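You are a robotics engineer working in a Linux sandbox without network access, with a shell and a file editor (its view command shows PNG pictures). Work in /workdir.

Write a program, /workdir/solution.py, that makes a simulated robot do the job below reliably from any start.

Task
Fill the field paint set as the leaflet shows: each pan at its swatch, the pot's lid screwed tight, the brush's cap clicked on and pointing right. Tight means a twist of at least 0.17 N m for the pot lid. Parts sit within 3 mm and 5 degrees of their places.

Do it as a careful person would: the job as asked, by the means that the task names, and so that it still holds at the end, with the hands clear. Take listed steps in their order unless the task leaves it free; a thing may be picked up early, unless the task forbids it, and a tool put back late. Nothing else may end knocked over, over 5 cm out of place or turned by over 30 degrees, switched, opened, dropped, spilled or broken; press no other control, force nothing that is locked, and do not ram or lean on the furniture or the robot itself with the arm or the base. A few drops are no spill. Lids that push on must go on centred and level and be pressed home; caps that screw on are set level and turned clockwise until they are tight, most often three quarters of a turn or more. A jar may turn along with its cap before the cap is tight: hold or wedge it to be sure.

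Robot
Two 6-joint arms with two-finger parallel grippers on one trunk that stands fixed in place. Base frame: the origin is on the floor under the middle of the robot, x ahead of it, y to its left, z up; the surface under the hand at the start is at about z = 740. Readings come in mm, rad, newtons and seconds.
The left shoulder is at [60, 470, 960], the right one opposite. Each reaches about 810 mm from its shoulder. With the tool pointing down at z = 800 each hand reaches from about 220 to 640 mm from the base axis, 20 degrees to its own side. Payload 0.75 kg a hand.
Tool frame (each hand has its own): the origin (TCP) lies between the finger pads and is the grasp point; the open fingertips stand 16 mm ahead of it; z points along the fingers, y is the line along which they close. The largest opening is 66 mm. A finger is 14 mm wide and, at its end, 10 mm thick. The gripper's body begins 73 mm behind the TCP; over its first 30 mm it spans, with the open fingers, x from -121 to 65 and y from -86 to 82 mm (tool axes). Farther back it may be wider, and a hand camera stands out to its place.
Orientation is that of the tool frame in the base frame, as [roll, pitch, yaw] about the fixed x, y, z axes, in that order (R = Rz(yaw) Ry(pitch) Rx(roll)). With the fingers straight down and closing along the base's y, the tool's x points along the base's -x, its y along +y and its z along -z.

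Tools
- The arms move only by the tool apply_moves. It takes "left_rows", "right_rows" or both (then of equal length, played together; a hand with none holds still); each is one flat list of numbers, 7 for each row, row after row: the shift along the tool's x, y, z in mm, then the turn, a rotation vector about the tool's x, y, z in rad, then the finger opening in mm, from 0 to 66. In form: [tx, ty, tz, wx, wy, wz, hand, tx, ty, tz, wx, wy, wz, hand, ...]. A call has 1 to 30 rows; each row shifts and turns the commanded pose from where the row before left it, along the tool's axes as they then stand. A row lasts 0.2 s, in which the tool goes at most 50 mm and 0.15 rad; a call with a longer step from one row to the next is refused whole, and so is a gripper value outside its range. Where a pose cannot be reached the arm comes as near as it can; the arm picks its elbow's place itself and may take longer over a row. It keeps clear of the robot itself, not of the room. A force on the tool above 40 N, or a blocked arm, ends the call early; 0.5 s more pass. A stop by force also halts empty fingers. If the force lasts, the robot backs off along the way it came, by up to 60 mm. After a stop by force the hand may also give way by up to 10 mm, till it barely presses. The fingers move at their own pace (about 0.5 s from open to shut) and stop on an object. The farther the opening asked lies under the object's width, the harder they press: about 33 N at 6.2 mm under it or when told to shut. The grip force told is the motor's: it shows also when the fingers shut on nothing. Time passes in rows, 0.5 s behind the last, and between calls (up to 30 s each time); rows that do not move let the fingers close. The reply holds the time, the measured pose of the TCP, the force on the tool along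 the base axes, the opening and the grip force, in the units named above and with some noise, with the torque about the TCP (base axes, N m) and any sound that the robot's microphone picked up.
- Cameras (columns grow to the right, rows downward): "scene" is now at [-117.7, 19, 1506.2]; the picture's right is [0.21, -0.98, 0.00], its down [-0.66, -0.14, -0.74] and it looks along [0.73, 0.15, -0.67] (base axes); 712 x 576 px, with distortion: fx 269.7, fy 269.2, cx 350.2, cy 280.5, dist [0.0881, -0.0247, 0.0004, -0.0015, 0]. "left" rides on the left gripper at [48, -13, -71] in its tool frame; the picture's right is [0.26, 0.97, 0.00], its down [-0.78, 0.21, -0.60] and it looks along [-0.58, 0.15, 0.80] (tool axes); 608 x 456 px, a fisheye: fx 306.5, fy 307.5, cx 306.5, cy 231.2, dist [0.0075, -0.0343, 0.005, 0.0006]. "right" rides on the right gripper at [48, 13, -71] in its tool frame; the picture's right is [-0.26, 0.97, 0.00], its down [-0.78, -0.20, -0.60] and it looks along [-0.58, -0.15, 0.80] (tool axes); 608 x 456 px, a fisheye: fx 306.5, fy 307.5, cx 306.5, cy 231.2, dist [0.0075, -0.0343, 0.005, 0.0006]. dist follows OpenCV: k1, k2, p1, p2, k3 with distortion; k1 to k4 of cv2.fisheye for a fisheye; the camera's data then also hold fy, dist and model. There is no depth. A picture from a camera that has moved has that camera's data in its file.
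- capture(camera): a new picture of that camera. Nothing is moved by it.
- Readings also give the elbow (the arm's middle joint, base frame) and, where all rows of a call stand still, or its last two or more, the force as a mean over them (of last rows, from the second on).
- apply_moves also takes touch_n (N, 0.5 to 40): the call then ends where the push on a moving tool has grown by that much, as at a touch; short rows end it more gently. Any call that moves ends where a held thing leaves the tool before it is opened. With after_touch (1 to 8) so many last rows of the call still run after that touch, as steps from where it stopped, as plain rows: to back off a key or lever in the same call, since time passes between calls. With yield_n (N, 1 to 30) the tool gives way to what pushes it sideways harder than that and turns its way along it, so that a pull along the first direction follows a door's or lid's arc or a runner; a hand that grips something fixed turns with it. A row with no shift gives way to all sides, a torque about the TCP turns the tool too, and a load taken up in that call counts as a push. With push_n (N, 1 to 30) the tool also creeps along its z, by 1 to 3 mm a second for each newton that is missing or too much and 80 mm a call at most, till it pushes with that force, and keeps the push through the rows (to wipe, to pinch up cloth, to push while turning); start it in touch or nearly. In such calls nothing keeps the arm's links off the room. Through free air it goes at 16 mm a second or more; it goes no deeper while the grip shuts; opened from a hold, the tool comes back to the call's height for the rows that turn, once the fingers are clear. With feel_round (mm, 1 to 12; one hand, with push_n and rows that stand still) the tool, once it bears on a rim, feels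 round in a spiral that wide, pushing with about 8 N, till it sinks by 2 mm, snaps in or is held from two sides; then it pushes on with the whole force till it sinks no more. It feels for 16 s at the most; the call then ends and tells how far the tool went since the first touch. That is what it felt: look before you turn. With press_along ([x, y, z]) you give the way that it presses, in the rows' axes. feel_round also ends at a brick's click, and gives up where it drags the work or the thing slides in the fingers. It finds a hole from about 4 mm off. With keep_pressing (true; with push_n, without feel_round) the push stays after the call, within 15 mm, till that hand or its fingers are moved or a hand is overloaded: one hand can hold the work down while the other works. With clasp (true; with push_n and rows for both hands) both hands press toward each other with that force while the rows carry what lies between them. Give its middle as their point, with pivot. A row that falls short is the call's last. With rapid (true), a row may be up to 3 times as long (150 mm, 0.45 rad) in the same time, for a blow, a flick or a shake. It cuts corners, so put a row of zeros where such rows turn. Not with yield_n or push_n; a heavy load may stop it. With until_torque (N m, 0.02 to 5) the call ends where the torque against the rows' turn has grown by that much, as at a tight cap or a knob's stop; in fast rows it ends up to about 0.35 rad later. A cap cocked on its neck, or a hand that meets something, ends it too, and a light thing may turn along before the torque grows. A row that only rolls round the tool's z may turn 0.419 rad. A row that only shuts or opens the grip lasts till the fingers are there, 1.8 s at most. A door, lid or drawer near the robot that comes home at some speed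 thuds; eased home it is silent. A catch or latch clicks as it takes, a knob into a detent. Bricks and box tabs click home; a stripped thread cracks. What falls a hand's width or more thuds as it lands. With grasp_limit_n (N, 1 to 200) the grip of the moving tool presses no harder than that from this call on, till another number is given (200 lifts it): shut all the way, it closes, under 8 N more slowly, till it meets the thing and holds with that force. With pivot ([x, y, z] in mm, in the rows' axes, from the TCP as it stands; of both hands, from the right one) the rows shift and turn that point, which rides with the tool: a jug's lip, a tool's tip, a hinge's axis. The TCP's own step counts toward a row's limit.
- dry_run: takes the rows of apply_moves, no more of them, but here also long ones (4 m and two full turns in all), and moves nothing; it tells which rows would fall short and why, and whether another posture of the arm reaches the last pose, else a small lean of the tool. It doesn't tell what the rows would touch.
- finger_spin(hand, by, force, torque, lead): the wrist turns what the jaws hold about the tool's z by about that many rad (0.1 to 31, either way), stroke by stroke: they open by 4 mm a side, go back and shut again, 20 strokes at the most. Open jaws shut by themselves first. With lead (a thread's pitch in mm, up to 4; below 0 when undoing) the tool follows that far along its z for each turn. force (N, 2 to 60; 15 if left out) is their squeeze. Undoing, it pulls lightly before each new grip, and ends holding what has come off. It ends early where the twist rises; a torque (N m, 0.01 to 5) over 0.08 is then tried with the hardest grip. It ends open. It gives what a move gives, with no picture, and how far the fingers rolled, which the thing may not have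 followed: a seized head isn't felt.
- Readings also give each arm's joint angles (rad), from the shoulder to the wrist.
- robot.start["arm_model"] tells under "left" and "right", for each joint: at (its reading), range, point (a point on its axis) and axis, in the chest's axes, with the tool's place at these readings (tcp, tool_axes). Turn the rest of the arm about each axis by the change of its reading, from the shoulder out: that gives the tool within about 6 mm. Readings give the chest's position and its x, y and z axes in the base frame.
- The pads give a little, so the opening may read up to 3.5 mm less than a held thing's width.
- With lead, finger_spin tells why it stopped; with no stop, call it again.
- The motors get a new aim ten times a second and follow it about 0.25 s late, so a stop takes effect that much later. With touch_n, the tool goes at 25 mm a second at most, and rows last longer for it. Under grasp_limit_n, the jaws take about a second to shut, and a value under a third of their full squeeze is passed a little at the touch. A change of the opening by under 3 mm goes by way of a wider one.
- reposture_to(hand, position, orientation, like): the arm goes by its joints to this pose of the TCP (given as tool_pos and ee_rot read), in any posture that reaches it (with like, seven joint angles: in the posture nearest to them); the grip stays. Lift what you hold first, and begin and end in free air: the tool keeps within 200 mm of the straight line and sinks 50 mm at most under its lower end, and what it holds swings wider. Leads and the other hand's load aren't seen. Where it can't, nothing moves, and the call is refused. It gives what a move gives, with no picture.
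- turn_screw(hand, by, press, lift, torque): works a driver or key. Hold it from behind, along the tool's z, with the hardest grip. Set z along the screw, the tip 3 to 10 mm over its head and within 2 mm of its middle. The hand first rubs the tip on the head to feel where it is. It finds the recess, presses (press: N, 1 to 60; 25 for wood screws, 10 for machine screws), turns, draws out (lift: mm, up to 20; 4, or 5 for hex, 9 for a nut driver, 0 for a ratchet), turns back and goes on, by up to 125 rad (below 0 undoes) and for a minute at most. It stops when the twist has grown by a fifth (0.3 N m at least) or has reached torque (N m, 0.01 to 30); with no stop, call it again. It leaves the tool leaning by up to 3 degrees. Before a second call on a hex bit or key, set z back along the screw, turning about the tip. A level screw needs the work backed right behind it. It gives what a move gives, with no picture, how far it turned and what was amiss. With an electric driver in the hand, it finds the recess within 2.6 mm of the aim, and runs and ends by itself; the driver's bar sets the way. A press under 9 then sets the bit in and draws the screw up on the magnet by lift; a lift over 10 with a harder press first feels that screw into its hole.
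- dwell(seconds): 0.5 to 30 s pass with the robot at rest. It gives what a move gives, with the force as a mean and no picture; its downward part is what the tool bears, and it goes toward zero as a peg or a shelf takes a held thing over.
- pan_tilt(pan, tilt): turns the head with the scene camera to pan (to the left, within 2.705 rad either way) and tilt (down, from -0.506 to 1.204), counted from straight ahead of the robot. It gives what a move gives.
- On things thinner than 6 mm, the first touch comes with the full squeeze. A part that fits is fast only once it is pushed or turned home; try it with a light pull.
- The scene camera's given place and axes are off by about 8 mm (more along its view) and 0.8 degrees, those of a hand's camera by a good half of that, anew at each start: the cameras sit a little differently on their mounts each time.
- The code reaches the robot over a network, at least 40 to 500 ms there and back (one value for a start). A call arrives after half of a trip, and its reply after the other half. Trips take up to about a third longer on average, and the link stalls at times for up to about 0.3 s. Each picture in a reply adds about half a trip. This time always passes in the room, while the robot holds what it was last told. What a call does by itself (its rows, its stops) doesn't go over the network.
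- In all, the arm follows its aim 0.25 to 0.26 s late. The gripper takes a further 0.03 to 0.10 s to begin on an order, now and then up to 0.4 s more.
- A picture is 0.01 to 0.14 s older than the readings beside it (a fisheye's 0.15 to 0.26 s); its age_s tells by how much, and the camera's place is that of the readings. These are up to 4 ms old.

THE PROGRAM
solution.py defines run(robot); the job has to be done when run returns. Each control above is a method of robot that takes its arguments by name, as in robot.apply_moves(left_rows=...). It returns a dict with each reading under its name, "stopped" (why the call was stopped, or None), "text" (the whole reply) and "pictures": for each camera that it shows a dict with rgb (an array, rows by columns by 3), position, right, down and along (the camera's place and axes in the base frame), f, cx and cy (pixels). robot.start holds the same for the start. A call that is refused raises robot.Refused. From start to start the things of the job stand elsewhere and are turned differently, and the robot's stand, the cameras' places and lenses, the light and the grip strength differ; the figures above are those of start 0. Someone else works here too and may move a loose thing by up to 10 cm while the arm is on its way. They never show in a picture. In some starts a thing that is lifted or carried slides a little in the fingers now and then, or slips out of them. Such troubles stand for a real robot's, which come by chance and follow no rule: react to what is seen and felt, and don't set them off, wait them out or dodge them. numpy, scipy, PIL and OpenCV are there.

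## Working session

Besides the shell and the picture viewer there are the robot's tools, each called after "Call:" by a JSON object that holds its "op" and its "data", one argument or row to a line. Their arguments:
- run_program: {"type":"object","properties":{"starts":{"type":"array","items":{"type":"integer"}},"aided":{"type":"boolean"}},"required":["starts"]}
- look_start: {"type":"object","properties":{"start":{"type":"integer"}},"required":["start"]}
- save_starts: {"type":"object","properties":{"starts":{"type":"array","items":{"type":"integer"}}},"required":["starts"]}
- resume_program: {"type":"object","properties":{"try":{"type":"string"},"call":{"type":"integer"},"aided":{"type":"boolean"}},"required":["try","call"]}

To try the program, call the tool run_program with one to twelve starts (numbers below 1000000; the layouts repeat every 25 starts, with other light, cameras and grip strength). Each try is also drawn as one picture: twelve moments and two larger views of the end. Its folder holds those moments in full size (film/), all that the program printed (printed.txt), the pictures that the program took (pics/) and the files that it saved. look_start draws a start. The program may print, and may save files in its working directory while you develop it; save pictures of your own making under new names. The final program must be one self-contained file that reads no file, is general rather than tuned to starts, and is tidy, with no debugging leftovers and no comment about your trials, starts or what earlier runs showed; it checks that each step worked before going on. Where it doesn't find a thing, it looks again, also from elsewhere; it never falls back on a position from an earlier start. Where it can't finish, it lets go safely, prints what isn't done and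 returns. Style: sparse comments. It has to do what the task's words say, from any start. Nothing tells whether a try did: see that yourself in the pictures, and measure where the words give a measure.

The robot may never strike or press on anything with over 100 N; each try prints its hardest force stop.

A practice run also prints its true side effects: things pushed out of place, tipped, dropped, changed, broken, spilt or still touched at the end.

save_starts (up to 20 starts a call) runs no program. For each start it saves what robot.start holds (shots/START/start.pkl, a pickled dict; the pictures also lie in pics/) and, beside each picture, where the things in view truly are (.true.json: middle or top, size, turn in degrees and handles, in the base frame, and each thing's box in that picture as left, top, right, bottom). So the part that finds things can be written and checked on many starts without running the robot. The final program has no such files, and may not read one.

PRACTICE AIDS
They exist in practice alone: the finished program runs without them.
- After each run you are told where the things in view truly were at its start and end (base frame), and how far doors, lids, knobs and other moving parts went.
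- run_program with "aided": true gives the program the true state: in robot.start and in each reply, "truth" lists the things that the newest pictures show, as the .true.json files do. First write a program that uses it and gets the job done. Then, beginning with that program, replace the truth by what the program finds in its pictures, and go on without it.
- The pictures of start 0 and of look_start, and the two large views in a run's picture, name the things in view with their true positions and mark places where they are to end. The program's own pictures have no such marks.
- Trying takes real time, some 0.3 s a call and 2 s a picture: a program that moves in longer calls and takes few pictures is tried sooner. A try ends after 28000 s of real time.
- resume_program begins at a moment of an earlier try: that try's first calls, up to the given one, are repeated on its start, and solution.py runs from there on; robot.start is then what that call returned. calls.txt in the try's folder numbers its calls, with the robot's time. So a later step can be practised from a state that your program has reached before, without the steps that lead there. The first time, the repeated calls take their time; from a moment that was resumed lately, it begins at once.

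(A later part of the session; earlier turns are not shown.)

```bash
cd /workdir/dev; cat src/b_view.py src/c_arm.py; cat build.py hooks.py x12.py sub.py
```

```text
# ---------------------------------------------------------------- pictures and edge fitting

ANY, BRIGHTER, DARKER = np.zeros(3), np.full(3, 1 / 3), np.full(3, -1 / 3)


class View:
    """A hand camera's fisheye picture with the camera's pose."""

    def __init__(self, picture, pose):
        self.image = picture['rgb'].astype(np.float32)
        self.focal = np.array([picture['f'], picture['fy']])
        self.centre = np.array([picture['cx'], picture['cy']])
        self.dist = np.r_[picture['dist'][::-1], 1]
        self.pose = pose
        lit = np.zeros(self.image.shape[:2], np.uint8)
        cv2.fillConvexPoly(lit, cv2.convexHull(cv2.findNonZero((self.image.max(2) > 25).astype(np.uint8))), 1)
        self.free = self.lit = cv2.erode(lit, np.ones((9, 9)), borderValue=0)

    @property
    def eye(self):
        return self.pose[:3, 3]

    @cached_property
    def brightness(self):
        return np.percentile(self.image.max(2)[self.free > 0], 80) / 255

    @cached_property
    def paints(self):
        return paint_masks(self.image)

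    def project(self, points):
        local = (np.asarray(points, float) - self.eye) @ self.pose[:3, :3]
        radius = np.hypot(local[..., 0], local[..., 1]) + 1e-9
        angle = np.minimum(np.arctan2(radius, local[..., 2]), 1.5)
        scale = angle * np.polyval(self.dist, angle ** 2) / radius
        return local[..., :2] * scale[..., None] * self.focal + self.centre

    def rays(self, pixels):
        plane = (np.asarray(pixels, float) - self.centre) / self.focal
        angle = radius = norm(plane, axis=-1, keepdims=True)
        for _ in range(8):
            angle = radius / np.polyval(self.dist, angle ** 2)
        return np.concatenate([unit(plane) * np.sin(angle), np.cos(angle)], -1) @ self.pose[:3, :3].T

    def on_level(self, pixels, z):
        rays = self.rays(pixels)
        return self.eye + rays * (z - self.eye[2]) / np.minimum(rays[..., 2:], -0.02)

    def covers(self, points):
        """Whether points lie in the working field and are seen from near and from above."""
        points = np.atleast_2d(points)
        back = self.eye - points
        within = np.all([(points[..., i] > low) & (points[..., i] < high) for i, (low, high) in enumerate(FIELD)], 0)
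        return (within & (norm(back, axis=-1) < 310) & (unit(back)[..., 2] > 0.5)
                & (sample(self.lit, self.project(points), cv2.INTER_NEAREST) > 0))

    def shows(self, points):
        """Whether a thing at each of these points would be in clear view."""
        around = points[:, None] + ring(0, 0, 0, 32, count=8)[:, :3]
        return (self.covers(points) & (norm(points - self.eye, axis=1) < 280)
                & (sample(self.free, self.project(around), cv2.INTER_NEAREST) > 0).all(1))

    def without(self, solids, margin=2):
        """The mask of free pixels less the outlines of these convex solids."""
        free = self.free.copy()
        for points in solids:
            between = (points[:, None] + points[None]).reshape(-1, 3) / 2
            hull = cv2.convexHull(self.project(between).round().astype(np.int32))
            cv2.fillConvexPoly(free, hull, 0)
            cv2.polylines(free, [hull], True, 0, 2 * margin + 1)
        return free


def sample(image, pixels, mode=cv2.INTER_LINEAR):
    grid = np.asarray(pixels, np.float32)
    values = cv2.remap(image, grid.reshape(len(grid), -1, 2), None, mode)
    return values.reshape(grid.shape[:-1] + image.shape[2:])


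def line(a, b, change=ANY, step=3.0, trim=1.5):
    """Edge points: place, direction, and the change of colour from the edge's left to its right."""
    a, b = np.array(a, float), np.array(b, float)
    length, way = norm(b - a), unit(b - a)
    along = np.linspace(trim, length - trim, max(2, round(length / step)))
    return np.c_[a + along[:, None] * way, np.tile(np.r_[way, change], (len(along), 1))]


def rectangle(x, y, z, width, length, change=ANY, step=3.0, trim=1.5):
    ends = [(x + a * width / 2, y + b * length / 2, z) for a, b in ((-1, -1), (1, -1), (1, 1), (-1, 1))]
    return np.vstack([line(ends[i - 1], ends[i], change, step, trim) for i in range(4)])


def ring(x, y, z, radius, change=ANY, count=48):
    angle = np.arange(count) * 2 * np.pi / count
    cos, sin, zero = np.cos(angle), np.sin(angle), np.zeros(count)
    return np.c_[x + radius * cos, y + radius * sin, z + zero, -sin, cos, zero, np.tile(change, (count, 1))]


def outline(points, eye, rounding=0.0, change=ANY, step=2.0):
    """Edge points round a convex solid as seen from eye, with the solid on their left."""
    rays = points - eye
    ahead = unit(rays.mean(0))
    across = unit(np.cross(ahead, (0.6, 0.8, 0.01)))
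    plane = rays @ np.c_[across, np.cross(across, ahead)] / (rays @ ahead)[:, None]
    ends = points[cv2.convexHull(plane.astype(np.float32), returnPoints=False)[:, 0]]
    sides = np.roll(ends, -1, 0) - ends
    starts = np.r_[0, np.cumsum(norm(sides, axis=1))]
    along = np.arange(step / 2, starts[-1], step)
    side = np.searchsorted(starts, along) - 1
    way = unit(sides[side])
    place = ends[side] + way * (along - starts[side])[:, None]
    return np.c_[place + rounding * unit(np.cross(way, eye - place)), way, np.tile(change, (len(way), 1))]


def drum(*levels, axis=2):
    """Points of a round solid with these (height, radius) pairs."""
    return np.roll(np.vstack([ring(0, 0, z, radius, count=36)[:, :3] for z, radius in levels]), axis - 2, 1)


def edge_pixels(view, edges, pose):
    pixels = view.project(carry(pose, edges[:, :3]))
    along = unit(view.project(carry(pose, edges[:, :3] + edges[:, 3:6])) - pixels)
    return pixels, along, along[:, ::-1] * [-1, 1]


def response(steps, change):
    signed = (steps * change).sum(-1)
    return np.where(change.any(-1), signed, norm(steps, axis=-1) / np.sqrt(3))


def find_edges(view, edges, pose, reach):
    """Where the picture shows each edge point, looking up to reach pixels across it."""
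    pixels, along, across = edge_pixels(view, edges, pose)
    offsets = np.arange(-reach - 1.25, reach + 1.3, 0.5)
    grid = pixels[:, None] + across[:, None] * offsets[:, None]
    profile = sum(sample(view.image, grid + along[:, None] * side) for side in (-1.5, 0, 1.5)) / 3
    steps = response(profile[:, 3:] - profile[:, :-3], edges[:, None, 6:])
    offsets = offsets[1:-4] + 0.75
    before, here, after = steps[:, :-2], steps[:, 1:-1], steps[:, 2:]
    peaks = here * ((here >= before) & (here > after))
    best = (np.minimum(peaks, 30 + peaks / 4) * np.exp(-(offsets / (reach + 1)) ** 2)).argmax(1)
    pick = np.arange(len(edges)), best
    bend = np.minimum(before[pick] - 2 * here[pick] + after[pick], -1e-6)
    offset = offsets[best] + 0.25 * np.clip((before[pick] - after[pick]) / bend, -1, 1)
    return pixels + across * offset[:, None], across, peaks[pick]


def pose_jacobian(view, points, pose):
    """Pixels moved for a shift along, and a turn about, each of the pose's own axes."""
    pixels = view.project(carry(pose, points))
    moves = [np.tile(axis, (len(points), 1)) for axis in np.eye(3)] + [np.cross(axis, points) for axis in np.eye(3)]
    return np.stack([(view.project(carry(pose, points + move * 1e-3)) - pixels) * 1e3 for move in moves], -1)


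class Fit:
    """The pose at which a model's edges lie best on a picture, held to a prior by spread."""

    def __init__(self, view, model, prior, spread, reaches, free=None, start=None, faint=4.0):
        free = view.free if free is None else free
        stiffness = np.diag(0.7 / np.square(spread))
        self.pose = prior if start is None else start
        self.seen = self.share = self.support = self.quality = 0.0
        for reach in reaches:
            edges = model(carry(inv(self.pose), view.eye))
            seen = sample(free, view.project(carry(self.pose, edges[:, :3])), cv2.INTER_NEAREST) > 0
            edges = edges[seen]
            if len(edges) < 6:
                return
            found, across, strength = find_edges(view, edges, self.pose, reach)
            trust = np.clip(strength / faint - 0.7, 0, 1)
            slope = np.einsum('ni,nij->nj', across, pose_jacobian(view, edges[:, :3], self.pose))
            for scale in (reach / 2, reach / 3, reach / 5, reach / 6):
                miss = ((found - view.project(carry(self.pose, edges[:, :3]))) * across).sum(1)
                weight = trust / (1 + (miss / (scale + 0.2)) ** 2)
                back = inv(self.pose) @ prior
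                normal = slope.T @ (slope * weight[:, None]) + stiffness
                step = np.linalg.solve(normal, slope.T @ (weight * miss) + stiffness @ np.r_[back[:3, 3], rotvec(back)])
                self.pose = self.pose @ frame(step[:3], turn(step[3:]))
        good = (np.abs(miss) < 0.9) & (strength > faint)
        self.seen, self.share, self.support = seen.mean(), good.mean(), good.sum()
        self.quality = np.mean(trust / (1 + (miss / 0.7) ** 2))
        self.edges, self.good, self.miss, self.found = edges, good, miss, found  #dev


def sweep(view, edges, pose, moves, free=None, blur=1.5, cap=12.0):
    """Scores small moves of a pose (rows of shift and turn) by the picture's slopes on the edges."""
    free = view.free if free is None else free
    smooth = cv2.GaussianBlur(view.image, (0, 0), blur)
    slopes = [cv2.Sobel(smooth, -1, *order, scale=blur / 4) * free[..., None] for order in ((1, 0), (0, 1))]
    pixels, _, across = edge_pixels(view, edges, pose)
    grid = pixels[:, None] + np.einsum('nij,mj->nmi', pose_jacobian(view, edges[:, :3], pose), moves)
    steps = sum(sample(slopes[i], grid) * across[:, i, None, None] for i in (0, 1))
    return np.clip(response(steps, edges[:, None, 6:]), 0, cap).mean(0)


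def grid_of(**spans):
    """All moves made of the given values of x, y, z and yaw."""
    axes = [spans.get(name, [0]) for name in ('x', 'y', 'z', 'roll', 'pitch', 'yaw')]
    return np.stack(np.meshgrid(*axes), -1).reshape(-1, 6).astype(float)


# ---------------------------------------------------------------- arms

TIP = frame((0, 0, 16.5))
OPEN = 66.0
FINGER = [np.array([(-2.3, 0, 0), (7.7, 0, 0), (-2.3, 2, 0), (7.7, 2, 0),
                    (-16.3, 3, -40), (16.2, 3, -40), (-16.3, 18, -40), (16.2, 18, -40)]),
          np.array([(-15.3, 3, -38), (15.7, 3, -38), (-15.3, 24, -38), (16.7, 24, -38), (20.7, 30, -46),
                    (-27.3, 6, -85), (24.7, 6, -85), (-27.3, 45, -85), (24.7, 45, -85)])]
SIGHT = np.array([-np.sin(18 * DEG), 0, np.cos(18 * DEG)])
JOINTS = [0, 1, 3, 4, 5, 6]
WRIST_TURN = 2.8


def fingers(width):
    """The fingers as convex solids in the hand's frame."""
    return [(part + (0, width / 2, 0)) * (1, side, 1) for side in (1, -1) for part in FINGER]


def finger_edges(width):
    y, edges = width / 2 + 0.14, []
    outline = np.array([(13.95, y + 14.07, -30), (7.62, y + 1.89, 0), (7.62, y, 0), (-2.22, y, 0), (-16.14, y + 3.72, -40)])
    for side in (1, -1):
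        for i in (0, 2, 3):
            edges.append(line(*(outline[i:i + 2] * (1, side, 1)), BRIGHTER * side, step=2.0, trim=1.2))
    return np.vstack(edges)


class Chain:
    """An arm's kinematics, for many postures at once."""

    def __init__(self, model, chest):
        self.rest = np.array(model['at'])[JOINTS]
        self.range = np.array(model['range'])[JOINTS]
        self.points = np.array(model['point'])[JOINTS] + chest
        self.axes = unit(np.array(model['axis'])[JOINTS])
        self.end = frame(np.array(model['tcp']) + chest, turn(rotvec(np.array(model['tool_axes']).T))) @ TIP
        self.shoulder, self.clockwise = self.points[1], np.sign(self.axes[5] @ self.end[:3, 2])
        self.wrist = carry(inv(self.end), self.points[4])
        self.reach = norm(self.points[2] - self.points[1]) + norm(self.points[4] - self.points[2])

    def forward(self, q):
        q = np.atleast_2d(q)
        pose = np.tile(np.eye(4), (len(q), 1, 1))
        axes, points = [], []
        for i, (axis, point) in enumerate(zip(self.axes, self.points)):
            axes.append(pose[:, :3, :3] @ axis)
            points.append(pose[:, :3, :3] @ point + pose[:, :3, 3])
            cross, angle = np.cross(np.eye(3), axis), (q[:, i] - self.rest[i])[:, None, None]
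            step = np.tile(np.eye(4), (len(q), 1, 1))
            step[:, :3, :3] += np.sin(angle) * cross + (1 - np.cos(angle)) * (cross @ cross)
            step[:, :3, 3] = point - step[:, :3, :3] @ point
            pose = pose @ step
        pose = pose @ self.end
        axes, points = np.stack(axes, 1), np.stack(points, 1)
        jacobian = np.concatenate([np.cross(axes, pose[:, None, :3, 3] - points), axes], 2)
        return pose, jacobian.transpose(0, 2, 1)

    def pose(self, q):
        return self.forward(q)[0].reshape(np.shape(q)[:-1] + (4, 4))

    def solve(self, poses, seed):
        """Joint angles for the poses, and by how much each is missed."""
        goal = np.reshape(poses, (-1, 4, 4))
        q = np.broadcast_to(seed, (len(goal), 6)).copy()
        weight = np.array([1, 1, 1, 200, 200, 200.0])
        for _ in range(40):
            pose, jacobian = self.forward(q)
            miss = np.c_[goal[:, :3, 3] - pose[:, :3, 3], rotvec(goal[:, :3, :3] @ pose[:, :3, :3].transpose(0, 2, 1))] * weight
            if np.abs(miss).max() < 0.003:
                break
            slope = (jacobian * weight[:, None]).transpose(0, 2, 1)
            step = np.linalg.solve(slope @ slope.transpose(0, 2, 1) + 4 * np.eye(6), slope @ miss[..., None])[..., 0]
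            q += step / np.maximum(1, np.abs(step).max(1, keepdims=True) / 0.3)
        return q.reshape(np.shape(poses)[:-2] + (6,)), np.abs(miss).max(1)

    def stretch(self, poses):
        wrist = poses[..., :3, :3] @ self.wrist + poses[..., :3, 3]
        return norm(wrist - self.shoulder, axis=-1)


class Arm:
    """Moves a hand to true poses, allowing for the joints' offsets and friction."""

    def __init__(self, robot, side):
        self.robot, self.side = robot, side
        self.chain = Chain(robot.start['arm_model'][side], np.array(robot.start['chest position']).round())
        self.offset = np.zeros(6)
        self.way = np.zeros(6)
        self.opening, self.load, self.sounds = OPEN, None, ''
        self.read(robot.start)
        self.outward = np.sign(self.chain.shoulder[1])
        self.home = frame((300, 420 * self.outward, 930), pointing(0))
        self.command, self.doubt = self.chain.pose(self.q + self.lag(self.q, self.way)), 1.0
        self.stated_mount = self.mount = inv(self.chain.pose(self.q)) @ self.stated(robot.start['pictures'][side])

    @staticmethod
    def stated(picture):
        axes = np.array([picture['right'], picture['down'], picture['along']]).T
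        return frame(picture['position'], turn(rotvec(axes)))

    def read(self, reply):
        def get(name):
            return np.array(reply[f'{self.side}_{name}'], float)
        tool = frame(get('tool_pos'), Rotation.from_euler('xyz', get('ee_rot')).as_matrix())
        self.q = self.chain.solve(tool @ TIP, get('joint angles')[JOINTS])[0]
        self.width = float(get('gripper_width'))
        self.force = np.array(reply.get(f'{self.side}_mean force', get('ft_force')), float)
        self.moment = get('moment')
        self.stopped = reply['stopped']
        self.sounds += str(reply.get('heard', ''))
        self.reply = reply  #dev

    @property
    def pose(self):
        return self.chain.pose(self.q + self.offset)

    @property
    def holding(self):
        return self.width > self.opening + 2

    def lag(self, q, way):
        """How far each joint's command leads the joint while it moves the given way."""
        pose, jacobian = (value[0] for value in self.chain.forward(q))
        load = -(jacobian[2, 1] - 130 * np.cross(jacobian[3:, 1], pose[:3, 2])[2]) / 500
        sag = np.array([0, 2.4 - 29.1 * load, -4.5, 0, -1.3, 0])
        return (sag + np.array([2.2, 10 + 10.4 * load, 6, 2.5, 4, 3.3]) * way) * 1e-3

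    def postures(self, poses):
        """True joint angles for the poses, with NaN where one is out of comfortable reach."""
        poses = np.reshape(poses, (-1, 4, 4))
        q = np.full((len(poses), 6), np.nan)
        near = self.chain.stretch(poses) < self.chain.reach - 7
        if near.any():
            q[near], miss = self.chain.solve(poses[near], self.chain.rest)
            q[:, 5] = wrap(q[:, 5])
            read = q[near] - self.offset
            inside = (read > self.chain.range[:, 0] + 0.08) & (read < self.chain.range[:, 1] - 0.08)
            fine = (miss < 0.1) & inside.all(1) & (np.abs(read[:, 3]) < 1.7) & (read[:, 4] > 0.3) & (read[:, 2] > 0.12)
            q[np.flatnonzero(near)[~fine]] = np.nan
        return q

    def reaches(self, *poses):
        return not np.isnan(self.postures(np.array(poses))).any()

    def detour(self, poses):
        """A small cost for the way from here to each pose."""
        pose = self.pose
        way = norm(poses[:, :3, 3] - pose[:3, 3], axis=1) + 150 * norm(rotvec(inv(pose) @ poses), axis=1)
        return 2.5 * way / (way + 30) + way / 1000

    def path(self, q, goal, pace):
        """Joint angles from q to a pose: the wrist goes straight and the fingertips rise evenly."""
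        start = self.chain.pose(q)
        end = self.chain.solve(goal, q)[0] if alike(start, goal, 45, 0.2) else self.postures(goal)[0]
        if np.isnan(end).any():
            raise Trouble(f'the {self.side} hand cannot reach {goal[:3, 3].round()}')
        rows = max(norm(goal[:3, 3] - start[:3, 3]) / pace, norm(rotvec(inv(start) @ goal)) / 0.14, abs(end - q)[5] / 0.16)
        ramp = min(3, int(2 * rows))
        speeds = np.r_[np.linspace(0, 1, ramp // 2 + 2)[1:-1], np.ones(max(1, int(rows))), np.linspace(1, 0, ramp + 2)[1:-1] ** 1.5]
        share = (np.cumsum(speeds) / speeds.sum())[:, None]
        seeds = q + share * (end - q)
        poses = self.chain.pose(seeds)
        wrists = [carry(pose, self.chain.wrist) for pose in (start, goal)]
        poses[:, :3, 3] = wrists[0] + share * (wrists[1] - wrists[0]) - poses[:, :3, :3] @ self.chain.wrist
        poses[:, 2, 3] = start[2, 3] + share[:, 0] * (goal[2, 3] - start[2, 3])
        return self.chain.solve(poses, seeds)[0]

    def rows_to(self, command):
        step = inv(self.command @ inv(TIP)) @ command @ inv(TIP)
        count = int(max(norm(step[:3, 3]) / 49, norm(rotvec(step)) / 0.148)) + 1
        spin = rotvec(step) / count
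        self.command = command
        return [[*(turn(-i * spin) @ step[:3, 3] / count), *spin, self.opening] for i in range(count)]

    def go(self, *poses, pace=36.0, rest=1, touching=False):
        """Goes through poses at a pace in mm a row, and rests for some rows."""
        postures, rows = [self.q + self.offset], []
        first = self.q  #dev
        for pose in poses:
            postures += list(self.path(postures[-1], pose, pace))
        for before, q in zip(postures, postures[1:]):
            self.way = np.clip(self.way + (q - before) / 1e-3, -1, 1)
            rows += self.rows_to(self.chain.pose(q - self.offset + self.lag(q, self.way)))
        self.play(rows + self.pause(rest))
        self.note('go', aim=postures[-1] - self.offset, first=first, n=len(rows), touching=touching)  #dev
        if not (touching or self.stopped):
            self.learn_miss(self.chain.pose(postures[-1] - self.offset))

    def grip(self, opening):
        self.opening = float(np.clip(opening, 0, OPEN))
        self.play(self.pause(2))

    def pause(self, rows):
        return [[0.0] * 6 + [self.opening]] * rows

    def learn_miss(self, aim):
        """Takes part of a free move's miss as an error in the believed command."""
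        pose = self.chain.pose(self.q)
        self.command = frame(self.command[:3, 3] + self.doubt * (pose[:3, 3] - aim[:3, 3]),
                             turn(self.doubt * rotvec(pose @ inv(aim))) @ self.command[:3, :3])
        self.doubt = max(0.35, self.doubt / 1.7)

    def play(self, rows, **options):
        for i in range(0, len(rows), 30):
            try:
                self.read(self.robot.apply_moves(**{f'{self.side}_rows': np.ravel(rows[i:i + 30]).tolist()}, **options))
            except self.robot.Refused as refusal:
                self.stopped = f'refused: {refusal}'
            if self.stopped or 'push_n' in options:
                self.command, self.way, self.doubt = self.chain.pose(self.q), np.zeros(6), 1.0
            if self.stopped:
                break

    def roll(self, angle, step, rest=1, **options):
        """Turns the hand about the fingers' axis, clockwise as seen from behind it."""
        count = int(abs(angle) / step) + 1
        self.command = self.command @ flat(0, 0, 0, angle)
        self.play([[0, 0, 0, 0, 0, angle / count, self.opening]] * count + self.pause(rest), **options)

    def wound_back(self, pose):
        """The pose, rolled about the fingers' axis as far anticlockwise as the wrist allows."""
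        q = self.chain.solve(pose, self.chain.rest)[0]
        q[5] = self.offset[5] - WRIST_TURN * self.chain.clockwise
        return self.chain.pose(q)

    def room_to_roll(self, poses):
        return WRIST_TURN - self.chain.clockwise * (self.postures(poses) - self.offset)[:, 5]

    def facing(self, point, distance, rotation):
        return frame(point - rotation @ (self.mount[:3, 3] * (1, 0, 1) + distance * SIGHT), rotation)

    def viewpoint(self, point, distance, swing=0.0, lean=0.0, roll=0.0):
        """A pose in reach, as near to the one asked as may be, that has the point in clear view; or None."""
        out = point - self.chain.shoulder
        heading = np.arctan2(out[1], out[0])
        for more, share in product(np.arange(0, 56, 4) * DEG, (1, 0.6, 0.3)):
            pose = self.facing(point, distance, pointing(heading + swing * share, lean + more, roll))
            if self.chain.stretch(pose) < self.chain.reach - 20 and self.reaches(pose):
                return pose
        return None

    def look(self):
        for _ in range(3):
            picture = self.robot.capture(camera=self.side)['pictures'][self.side]
            if norm((self.chain.pose(self.q) @ self.stated_mount)[:3, 3] - picture['position']) < 5:
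                break
            self.read(self.robot.dwell(seconds=0.5))
        return self.view(picture, self.q, self.width)

    def view(self, picture, q, width):
        hand = self.chain.pose(q + self.offset)
        view = View(picture, hand @ self.mount)
        view.arm, view.picture, view.q, view.width, view.hand = self, picture, q, width, hand
        view.free = view.without([carry(hand, part) for part in fingers(width)], 3)
        return view

    def find_fingers(self, views):
        """Finds where the camera sits from the open fingers' outline, which all these views share."""
        view = View(views[0].picture, self.stated_mount)
        view.image = np.minimum(np.max([v.image for v in views], 0), 170)
        edges = finger_edges(views[0].width)
        moves = grid_of(x=np.arange(-12, 12.1, 1), y=np.arange(-12, 12.1, 1), z=np.arange(-14, 14.1, 2))
        start = frame(moves[sweep(view, edges, np.eye(4), moves, blur=2.5, cap=30).argmax(), :3])
        fit = Fit(view, lambda eye: edges, np.eye(4), (5, 5, 7, 0.004, 0.004, 0.004), (9, 6, 4, 2, 2), start=start, faint=10)
        if fit.share < 0.6:
            raise Trouble(f'the {self.side} fingers were not made out')
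        self.mount = inv(fit.pose) @ self.stated_mount
        return fit
import sys,glob,re
src=''.join(open(f).read() for f in sorted(glob.glob('/workdir/dev/src/*.py')))
open('/workdir/dev/core.py','w').write(src)
if len(sys.argv)>1 and sys.argv[1]=='final':
    open('/workdir/solution.py','w').write(''.join(l for l in src.splitlines(True) if not l.rstrip().endswith('#dev')))
elif len(sys.argv)>1:
    open('/workdir/solution.py','w').write(src+'\n\n'+open('/workdir/dev/hooks.py').read()+'\n\n'+open(sys.argv[1]).read())
import pickle as _pickle, time as _time, traceback as _traceback
np.set_printoptions(precision=2, suppress=True, linewidth=200)
LOG = {'calls': [], 'notes': []}
_t0 = _time.time()
_out = None


def say(*a):
    global _out
    if _out is None:
        _out = open('log.txt', 'w')
    print('%3d %4.0fs' % (len(LOG['calls']), _time.time() - _t0), *[('%.2f' % v if isinstance(v, float) else v) for v in a], file=_out, flush=True)


class Spy:
    def __init__(self, robot):
        self.robot, self.start, self.Refused = robot, robot.start, robot.Refused
        LOG['start'] = self.light(robot.start)

    @staticmethod
    def light(r):
        r = dict(r)
        r['pictures'] = {k: {a: b for a, b in p.items() if a != 'rgb'} for k, p in (r.get('pictures') or {}).items()}
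        return r

    def __getattr__(self, name):
        def call(**kw):
            t = _time.time()
            try:
                r = getattr(self.robot, name)(**kw)
            except self.Refused as e:
                say('REFUSED', name, e)
                raise
            LOG['calls'].append((name, kw, self.light(r), _time.time() - t))
            if r.get('stopped'):
                say('STOPPED', name, r['stopped'])
            return r
        return call


def note(kind, **kw):
    LOG['notes'].append((len(LOG['calls']), kind, kw))


def _arm_note(self, kind, **kw):
    note(kind, side=self.side, q=self.q.copy(), way=self.way.copy(), command=self.command.copy(), offset=self.offset.copy(), force=self.force, **kw)


Arm.note = _arm_note
_look = Arm.look


def _logged_look(self):
    v = _look(self)
    v.call = len(LOG['calls'])
    note('view', side=self.side, q=self.q.copy(), width=self.width, offset=self.offset.copy(), mount=self.mount.copy())
    return v


Arm.look = _logged_look


def logged(f):
    def run(robot):
        try:
            f(Spy(robot))
        except Exception:
            say(_traceback.format_exc())
            print(_traceback.format_exc()[-600:])
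        finally:
            say('end')
            _pickle.dump(LOG, open('log.pkl', 'wb'))
    return run


def restore(robot, name, call):
    """Rebuilds the job as it was at a call of an earlier try."""
    import glob
    log = _pickle.load(open(glob.glob(f'/workdir/runs/{name}*')[0] + '/log.pkl', 'rb'))
    now, robot.start = robot.start, log['start']
    LOG['start'] = log['start']
    job = Job(robot)
    for arm in job.arms:
        view = [kw for n, k, kw in log['notes'] if k == 'view' and kw['side'] == arm.side and n <= call][-1]
        go = [kw for n, k, kw in log['notes'] if k == 'go' and kw['side'] == arm.side and n <= call][-1]
        arm.offset = [kw for n, k, kw in log['notes'] if k == 'go' and kw['side'] == arm.side][-1]['offset']
        arm.mount = [kw for n, k, kw in log['notes'] if k == 'view' and kw['side'] == arm.side][-1]['mount']
        arm.command, arm.way, arm.doubt = go['command'], go['way'], 0.35
        arm.opening = [c[1][arm.side + '_rows'][-1] for c in log['calls'][:call] if arm.side + '_rows' in c[1]][-1]
        arm.read(now)
    states = [kw for n, k, kw in log['notes'] if k == 'scene' and n <= call]
    if states:
        state = states[-1]
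        job.scene.base, job.scene.mat, job.scene.fixtures = state['base'], state['mat'], state['fixtures']
        if 'lid' not in state['things']:
            job.scene.pot = job.scene.join(job.scene.pot, ShutPot())
        if 'cap' not in state['things']:
            job.scene.brush = job.scene.join(job.scene.brush, CappedBrush())
        for thing in job.scene.things:
            thing.__dict__.update(state['things'][thing.name])
        for arm, load in zip(job.arms, state['loads']):
            arm.load = next((t for t in job.scene.things if t.name == load), None)
    return job


def _snapshot(job):
    s = job.scene
    note('scene', base=s.base, mat=s.mat, fixtures=list(s.fixtures), loads=[a.load and a.load.name for a in job.arms],
         things={t.name: {k: getattr(t, k) for k in ('pose', 'held', 'last_seen', 'placed', 'fast', 'seen_from', 'turned', 'mouth_seen') if hasattr(t, k)} for t in s.things})


_move = Job.move


def _logged_move(self, *a, **k):
    _snapshot(self)
    return _move(self, *a, **k)


Job.move = _logged_move
_seek=Job.seek
def seek(self,thing,n=[0]):
    n[0]+=1
    if n[0]>6: raise RuntimeError('too many seeks')
    _seek(self,thing)
Job.seek=seek
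_rec=Job.recover
def recover(self,n=[0]):
    n[0]+=1
    if n[0]>8: raise RuntimeError('too many troubles')
    _rec(self)
Job.recover=recover
run=logged(run)
def sub(path, old, new):
    s=open(path).read(); assert s.count(old)==1,(path,old,s.count(old)); open(path,'w').write(s.replace(old,new))
A,B,C,D,E,F,G=['/workdir/dev/src/'+n+'.py' for n in ('a_geometry','b_view','c_arm','d_base','e_things','f_scene','g_job')]
```

```bash
cd /workdir/dev; ls ../runs | tail -10; cat tr.py s1.py t21.py; grep -n "== red" -A60 ../runs/025_start16*/log.txt | cut -c1-190 | head -90
```

```text
024_start13
024_start4
025_start0
025_start13
025_start16
025_start18
025_start24
025_start3
025_start4
025_start8
import sys
from draw import *
def things(r):
    T=r.get('truth') or [];T=T['things'] if isinstance(T,dict) else T
    return {t['name']:t for t in T}
if __name__=='__main__':
    R=Run(sys.argv[1]);a,b=int(sys.argv[2]),int(sys.argv[3])
    for n in range(a,b+1):
        name,kw,r,dt=R.log['calls'][n-1];T=things(r)
        side='left' if 'left_rows' in kw or kw.get('camera')=='left' or kw.get('hand')=='left' else 'right'
        s=' | '.join(f"{k.split()[0]} {np.array(t['centre'])} y{t['yaw']:.0f} t{t['tilt']}" for k,t in T.items() if any(w in k for w in sys.argv[4:]))
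        print(n,name[:5],side[0],len(kw.get(side+'_rows',[]))//7,r.get(side+'_tool_pos'),r.get(side+'_gripper_width'),r.get(side+'_ft_force'),s,r.get('stopped') or '',r.get('sound') or r.get('sounds') or '')
import sys,glob,re,collections
for d in sorted(glob.glob(f'/workdir/runs/{sys.argv[1]}_*')):
    L=open(d+'/log.txt').read().split('\n');print('##',d.split('/')[-1])
    goes=collections.Counter(l.split('== ')[1].replace(' pan','') for l in L if '== ' in l);downs=collections.Counter(l.split('set down ')[1].split(' [')[0].replace(' pan','') for l in L if 'set down' in l)
    print('  extra',{k:v-downs[k]-{'pot':2,'lid':2,'cap':2}.get(k,1) for k,v in goes.items() if v-downs[k]>{'pot':2,'lid':2,'cap':2}.get(k,1)},'downs',{k:v for k,v in downs.items() if v>1},'seeks',[l.split()[0]+' '+l.split('seek ')[1] for l in L if ' seek ' in l])
    T=collections.defaultdict(list)
    for l in L:
        if re.search('TROUBLE|STOPPED|REFUSED|recover ',l) and 'torque grew' not in l: T[re.sub(r'\[.*\]','[]',l[10:].strip())[:120]].append(l.split()[0])
    for k,v in T.items(): print('  ',','.join(v),k)
    print('  wring',' '.join(l.split('wring ')[1].split()[0] for l in L if 'wring' in l),'| snap at',[re.search(r'push (\S+)',l).group(1)+' '+re.findall(r'\[[^\]]*\]',l)[2] for l in L if ' push ' in l and 'snap' in l])
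from tr import *
# insertion traces relative to the true base: name, believed dips, true u v z tilt
NAME={'eraser':'grey eraser','mixing plate':'mixing plate','pot':'water pot','lid':'pot lid','brush':'pocket brush','cap':'brush cap'}
for a in sys.argv[1:]:
    nm,name,lo,hi=a.split(':');R=Run(nm);name=name.replace('_',' ');tn=NAME.get(name) or name.replace(' pan',' full pan')
    th=[t for t in Scene([]).things if t.name==name][0]
    L=open(R.dir+'/log.txt').read().split('\n')
    for n in range(int(lo),int(hi)+1):
        nme,kw,r,dt=R.log['calls'][n-1];T=things(r)
        if tn not in T: continue
        b=T['paint set base'];B=flat(*b['centre'][:2],769,b['yaw']*DEG)
        p=carry(inv(B),T[tn]['centre'])-th.seat[:3,3]
        print(n,nme[:3],p.round(1),'t',T[tn]['tilt'],'y',int(wrap(T[tn]['yaw']-b['yaw'],180)),b['centre'][:2],' '.join(l[10:].strip() for l in L if l[:3].strip()==str(n))[:110])
71:102  537s == red pan
72-102  540s   plan red pan left 15.94 lean 31.00 skew 0.00 [477.52 146.64]
73-105  553s     spot red pan [596.31  64.37 756.97] 75.51 0.08 1.00 1.00
74-105  556s   plan red pan left 13.37 lean 31.00 skew 0.00 [477.52 146.64]
75-109  561s     aim [-0.73  0.15 -1.33] [-0.03  0.14 -0.02]
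76-110  563s     aim [ 0.9 -1.7  0.6] [-0.17 -0.18 -0.16]
77-110  563s     at grip [-1.42 -1.42  0.16] 0.60 [-2.5  2.8  1.3]
78-111  564s     width 17.60 19.00
79-113  569s     held [-1.29  0.19 -0.73] [ 0.54 -1.43  0.01] 1.00 1.00 113
80-113  569s   set down red pan [477.52 146.64 757.5 ] 0.00
81-120  587s     spot red pan [478.41 147.31 756.97] 0.61 0.05 1.00 1.00
82:120  587s == red pan
83-120  587s   plan red pan left 3.74 lean 8.00 skew 0.00 None
84-122  595s     spot red pan [479.15 150.17 755.78] 0.85 0.11 1.00 1.00
85-122  595s   plan red pan left 1.55 lean 8.00 skew 0.00 None
86-126  603s     aim [1.42 0.24 0.68] [-0.01 -0.29 -0.02]
87-126  603s     at grip [-1.31  0.22 -0.88] 0.68 [1.4 0.2 2.3]
88-127  606s     width 28.60 30.00
89-129  612s     held [-0.62  0.14 -0.44] [ 0.72 -4.61  0.19] 0.95 1.00 129
90-131  621s     held [-0.1   0.13 -0.06] [-0.01  0.03  0.09] 0.98 1.00 131
91-131  622s     base [396.47 -11.74 769.05] -90.19 0.29 0.97 428
92-132  625s     aim [-0.06 -0.32 -0.07] [-0.24  0.05 -0.09]
93-133  627s     dip [4.8  3.61 4.39] [0.2 0.7 0.6] 8.61
94-134  631s     dip [ 0.64 -0.94  2.44] [ 4.6 -6.7 -0.7] 6.64
95-135  635s     dip [ 0.26 -0.75  2.45] [ 0.3 -1.2  8.5] 6.61
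96-136  640s     dip [ 0.04 -0.39  2.42] [-0.8 -1.1 11.4] 6.55
97-140  649s     base [396.36 -11.69 768.61] -90.23 0.25 0.99 531
98-140  649s   sits red pan [ 0.8  -1.2   0.16] [-0.2   0.17  2.14] 0.75 1.00 140
99:140  649s == red pan
100-140  649s   plan red pan left 5.65 lean 8.00 skew 0.00 None
101-142  655s     base [396.03 -11.75 768.94] -90.26 0.19 0.95 537
102-142  655s     spot red pan [426.85  33.01 770.79] -91.63 10.76 1.00 1.00
103-142  660s   plan red pan left 63.89 lean 31.00 skew 0.44 [501.52 122.64]
104-144  672s     base [397.23 -10.65 769.68] -90.16 0.34 0.81 358
105-144  672s     spot red pan [429.29  37.66 769.16] -97.62 0.28 0.63 1.00
106-144  672s   TROUBLE no way was found to bring the red pan to its place
107:146  676s == red pan
108-146  677s   TROUBLE no way was found to bring the red pan to its place
109:146  677s == red pan
110-146  677s   TROUBLE no way was found to bring the red pan to its place
111:146  677s == red pan
112-146  677s   TROUBLE no way was found to bring the red pan to its place
113:146  677s == red pan
114-146  678s   TROUBLE no way was found to bring the red pan to its place
115:146  678s == red pan
116-146  678s   TROUBLE no way was found to bring the red pan to its place
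117-146  678s == pink pan
118-146  678s   plan pink pan right 5.37 lean 24.00 skew 0.00 None
119-149  692s     spot pink pan [ 555.65 -147.45  758.79] 13.86 0.04 1.00 1.00
120-149  692s   plan pink pan right 2.92 lean 24.00 skew 0.00 None
121-153  701s     aim [0.22 0.3  0.26] [ 0.1  -0.11 -0.16]
122-153  701s     at grip [-0.37  0.24 -0.12] 0.26 [-2.4 -1.7  1.9]
123-154  703s     width 28.80 30.00
124-156  710s     held [-0.1  -0.1  -0.08] [-0.02 -0.18 -0.02] 0.87 1.00 156
125-158  718s     held [-0.06  0.2  -0.17] [ 0.08 -2.01  0.07] 0.93 1.00 158
126-158  718s     base [394.8  -10.5  769.33] -90.57 0.36 0.85 247
127-159  722s     aim [-0.06 -0.2  -0.51] [ 0.21 -0.08 -0.25]
128-160  724s     dip [1.03 2.6  1.43] [-4.5 -4.9  1. ] 6.13
129-161  728s     dip [-0.42  3.5   1.42] [-0.3 -3.4  4.7] 6.06
130-162  732s     dip [-0.52  2.61  1.4 ] [ 5.   2.3 -1.4] 6.04
131-163  736s     dip [0.2  0.08 0.79] [ 6.7  6.  -1. ] 5.44
132-167  743s     base [394.23 -10.3  769.05] -90.48 0.32 0.81 312
133-167  743s   sits pink pan [-0.25  0.28 -0.25] [-0.11 -0.31  0.22] 1.00 1.00 167
134-167  743s == purple pan
135-167  743s   plan purple pan right 6.69 lean 24.00 skew 0.00 None
136-169  751s     spot purple pan [526.42 -11.41 757.1 ] 75.02 0.48 1.00 1.00
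137-169  752s   plan purple pan right 5.27 lean 24.00 skew 0.00 None
138-171  755s     at grip [ 0.04  0.54 -0.01] -0.01 [-0.2  0.7  1.1]
139-172  757s     width 28.90 30.00
140-174  762s     held [-0.21 -0.01 -0.1 ] [-0.04  0.02 -0.01] 0.83 1.00 174
141-176  768s     held [ 0.03 -0.08 -0.  ] [-0.05 -0.08  0.03] 0.83 1.00 176
142-176  769s     base [394.61 -10.48 769.23] -90.45 0.35 0.79 285
143-177  771s     aim [-0.2   0.63  0.43] [-0.06  0.07  0.05]
144-178  773s     dip [1.68 2.14 1.74] [-0.2  1.4  0.9] 6.00
145-179  776s     dip [ 0.53  0.9  -0.67] [ 2.5 -0.1  2.5] 3.60
146-180  779s     dip [-0.01  0.74 -1.51] [ 2.1  1.1 -2.8] 2.71
147-181  783s     dip [-0.75  0.23  1.5 ] [ 3.7  2.2 -1.7] 5.62
148-185  790s     base [394.02 -10.18 769.01] -90.51 0.32 0.79 363
149-185  790s   sits purple pan [-0.39 -0.11 -0.73] [-0.07 -1.11 -0.17] 1.00 1.00 185
150-185  790s == blue pan
151-185  791s   plan blue pan right 5.56 lean 24.00 skew 0.00 None
152-187  797s     spot blue pan [ 598.45 -198.19  758.73] 157.03 0.12 1.00 1.00
153-187  797s   plan blue pan right 2.82 lean 24.00 skew 0.00 None
154-189  801s     at grip [-0.03  0.44  0.3 ] -0.27 [ 0.5 -0.3  0.8]
155-190  804s     width 28.90 30.00
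156-192  810s     held [-0.57  0.09 -0.43] [-0.16 -2.31  0.36] 0.92 1.00 192
157-194  820s     held [ 0.5  -0.01  0.41] [-0.1   2.91 -0.25] 0.95 1.00 194
158-194  820s     base [394.42 -10.28 769.1 ] -90.41 0.42 0.78 349
159-195  823s     aim [-0.26 -0.39 -0.19] [-0.11 -0.19  0.3 ]
160-196  826s     dip [2.91 2.4  1.12] [-3.2 -2.5  3. ] 5.33
```

```bash
cd /workdir/dev; export OMP_NUM_THREADS=1 OPENBLAS_NUM_THREADS=1; timeout 200 python3 t21.py 025_start16:red_pan:127:147; timeout 100 python3 s1.py 025; cat draw.py v16.py
```

```text
127 app [-116.    47.   -13.5] t 0 y -89 [389.0, -9.0] width 28.60 30.00
128 app [-116.    47.    12.5] t 0 y -89 [389.0, -9.0] 
129 cap [-115.    47.    12.5] t 0 y -89 [389.0, -9.0] held [-0.62  0.14 -0.44] [ 0.72 -4.61  0.19] 0.95 1.00 129
130 app [-3.  -2.  28.5] t 9 y 0 [389.0, -9.0] 
131 cap [-3.  -2.  28.5] t 9 y 0 [389.0, -9.0] held [-0.1   0.13 -0.06] [-0.01  0.03  0.09] 0.98 1.00 131 base [396.47 -11.74 769.05] -90.19 0.29 0.97 428
132 app [-1.   0.  11.5] t 9 y 0 [389.0, -9.0] aim [-0.06 -0.32 -0.07] [-0.24  0.05 -0.09]
133 app [1.  2.  9.5] t 9 y 0 [389.0, -9.0] dip [4.8  3.61 4.39] [0.2 0.7 0.6] 8.61
134 app [-3.  -3.   7.5] t 9 y 1 [389.0, -9.0] dip [ 0.64 -0.94  2.44] [ 4.6 -6.7 -0.7] 6.64
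135 app [-3.  -3.   7.5] t 9 y 0 [389.0, -9.0] dip [ 0.26 -0.75  2.45] [ 0.3 -1.2  8.5] 6.61
136 app [-3.  -3.   7.5] t 9 y 0 [389.0, -9.0] dip [ 0.04 -0.39  2.42] [-0.8 -1.1 11.4] 6.55
137 app [ 0.  -4.   2.5] t 12 y -1 [389.0, -9.0] 
138 app [ 0.  -4.   2.5] t 11 y -1 [389.0, -9.0] 
139 app [ 0.  -4.   2.5] t 11 y -1 [389.0, -9.0] 
140 cap [ 0.  -4.   2.5] t 11 y -1 [389.0, -9.0] base [396.36 -11.69 768.61] -90.23 0.25 0.99 531 sits red pan [ 0.8  -1.2   0.16] [-0.2   0.17  2.14] 0.75 1.0
141 app [ 0.  -4.   2.5] t 11 y -1 [389.0, -9.0] 
142 cap [ 0.  -4.   2.5] t 11 y -1 [389.0, -9.0] base [396.03 -11.75 768.94] -90.26 0.19 0.95 537 spot red pan [426.85  33.01 770.79] -91.63 10.76 1.00 1.00 pl
143 app [ 0.  -4.   2.5] t 11 y -1 [389.0, -9.0] 
144 cap [ 0.  -4.   2.5] t 11 y -1 [389.0, -9.0] base [397.23 -10.65 769.68] -90.16 0.34 0.81 358 spot red pan [429.29  37.66 769.16] -97.62 0.28 0.63 1.00 TRO
145 app [ 0.  -4.   2.5] t 11 y -1 [389.0, -9.0] 
146 app [ 0.  -4.   2.5] t 11 y -1 [389.0, -9.0] == red pan TROUBLE no way was found to bring the red pan to its place == red pan TROUBLE no way was found to b
147 app [ 0.  -4.   2.5] t 11 y -1 [389.0, -9.0] 
## 025_start0
  extra {'red': 1, 'mixing plate': 1} downs {} seeks ['346 mixing plate', '393 mixing plate']
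   393 TROUBLE the mixing plate was not found
  wring 0.20 0.35 0.22 | snap at ['-7 [17.66 -4.   13.33]']
## 025_start13
  extra {} downs {} seeks ['225 eraser']
  wring 0.23 0.27 0.35 | snap at ['-5 [10.23 -1.81 -1.04]']
## 025_start16
  extra {'red': 6, 'teal': 1, 'brown': 1, 'brush': 3} downs {} seeks []
   144,146,146,146,146,146 TROUBLE no way was found to bring the red pan to its place
   486,488,488 TROUBLE no way was found to bring the brush to its place
  wring 0.19 0.32 0.35 | snap at []
## 025_start18
  extra {'cap': 1} downs {} seeks []
   476 TROUBLE the cap was not seen in the groove
  wring 0.16 0.27 0.57 | snap at ['-9 [ 9.86 -0.83 -2.14]']
## 025_start24
  extra {'red': 1, 'purple': 1, 'brush': 1, 'cap': 1} downs {} seeks []
   572 TROUBLE the cap was not seen in the groove
  wring 0.25 0.31 0.30 | snap at ['-9 [10.6   0.23 -2.01]']
## 025_start3
  extra {'cap': 1} downs {} seeks []
  wring 0.25 0.33 0.19 | snap at ['-9 [ 9.68  0.62 -1.81]']
## 025_start4
  extra {'brush': 9} downs {} seeks []
   528,530,530,530,530,530,530,530,534 TROUBLE no way was found to bring the brush to its place
  wring 0.21 0.25 0.28 | snap at ['-11 [14.14  4.08  6.58]']
## 025_start8
  extra {'eraser': 1} downs {} seeks []
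  wring 0.11 0.23 0.36 | snap at ['-9 [11.16  1.42 -2.37]']
import cv2,numpy as np
from core import *
def show(view,fits=(),scale=2,crop=None,free=None,label='',pts=(),gamma=1):
    im=255*(view.image[:,:,::-1]/255)**gamma
    f=view.free if free is None else free
    im=im.astype(np.uint8).copy()
    x0,y0,x1,y1=crop or (0,0,608,456)
    x0,y0=max(0,int(x0)),max(0,int(y0));x1,y1=min(608,int(x1)),min(456,int(y1))
    im=cv2.resize(im[y0:y1,x0:x1],None,fx=scale,fy=scale,interpolation=cv2.INTER_CUBIC)
    fm=cv2.resize(f[y0:y1,x0:x1],(im.shape[1],im.shape[0]),interpolation=cv2.INTER_NEAREST)
    cv2.drawContours(im,cv2.findContours(fm,cv2.RETR_LIST,cv2.CHAIN_APPROX_NONE)[0],-1,(255,0,255),1)
    def dot(u,c,r=1.5): cv2.circle(im,tuple((((u-[x0,y0]+0.5)*scale-0.5)*8).round().astype(int).tolist()),int(r*8),c,-1,cv2.LINE_AA,3)
    for fit in fits:
        if fit is None or not hasattr(fit,'edges'): continue
        for u,g in zip(view.project(carry(fit.pose,fit.edges[:,:3])),fit.good): dot(u,(0,200,0) if g else (0,0,255),1.2)
    for p in pts:
        for u in view.project(np.atleast_2d(p)): dot(u,(255,255,0),1.2)
    im=im[::-1,::-1].copy()
    cv2.putText(im,label,(4,14),0,0.5,(0,0,0),3);cv2.putText(im,label,(4,14),0,0.5,(0,255,255),1)
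    return im
def around(view,p,r):
    u=view.project(np.array(p,float));u=np.clip(u,r,[608-r,456-r]);return (u[0]-r,u[1]-r,u[0]+r,u[1]+r)
def sheet(ims,cols,out='/workdir/dev/img/a.png'):
    H=max(i.shape[0] for i in ims);W=max(i.shape[1] for i in ims);S=np.zeros(((len(ims)+cols-1)//cols*H,cols*W,3),np.uint8)
    for k,i in enumerate(ims): S[k//cols*H:k//cols*H+i.shape[0],k%cols*W:k%cols*W+i.shape[1]]=i
    cv2.imwrite(out,S)
np.set_printoptions(precision=2,suppress=True,linewidth=170)
import pickle,glob
class Run:
    def __init__(s,name):
        s.dir=sorted(glob.glob(f'/workdir/runs/{name}*'))[0];s.log=pickle.load(open(s.dir+'/log.pkl','rb'));s.start=s.log['start']
        s.arms={h:Arm(s,h) for h in('left','right')}
        s.views={n-(s.log['calls'][n-1][0]!='capture'):kw for n,k,kw in s.log['notes'] if k=='view'}
        F=sorted((f for f in glob.glob(s.dir+'/pics/*.png') if not f.split('/')[-1].startswith('000')),key=lambda f:int(f.split('/')[-1].split('_')[0]))
        s.files=dict(zip([i+1 for i,c in enumerate(s.log['calls']) if c[0]=='capture'],F))
    def notes(s,kind): return [(n,kw) for n,k,kw in s.log['notes'] if k==kind]
    def view(s,n,final=False):
        kw=s.views[n];a=s.arms[kw['side']];src=[k for k in s.views.values() if k['side']==kw['side']][-1] if final else kw
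        a.offset,a.mount=src['offset'],frame((2.7*(int(s.dir.split('/')[-1][:3])<25),0,0))@src['mount']
        pic=dict(s.log['calls'][n-1][2]['pictures'][kw['side']]);pic['rgb']=cv2.imread(s.files[n])[:,:,::-1]
        v=a.view(pic,kw['q'],kw['width']);v.hand=v.pose@inv(a.mount);v.call=n;return v
from tr import *
ims=[]
for a in sys.argv[1:]:
    nm,name,calls=a.split(':');R=Run(nm);name=name.replace('_',' ')
    for n in map(int,calls.split(',')):
        kind,kw=[(k,kw) for m,k,kw in R.log['notes'] if m==n and k in('held','sits') and kw['name']==name][0]
        v=R.view(n);th=[t for t in Scene([]).things+[ShutPot()] if t.name==name][0]
        if kind!='sits': th.held=1
        f=th.fit(v,kw['pose'],(.1,.1,.1,.002,.002,.004),(2,2))
        d=norm(v.eye-kw['pose'][:3,3]);r=int(max(th.size)*307/d*0.85)
        ims.append(show(v,[f],scale=150/r,crop=around(v,kw['pose'][:3,3],r),label=f'{nm[4:]} {n} {kind} {f.share:.2f}',gamma=1))
sheet(ims[:12],4)
```

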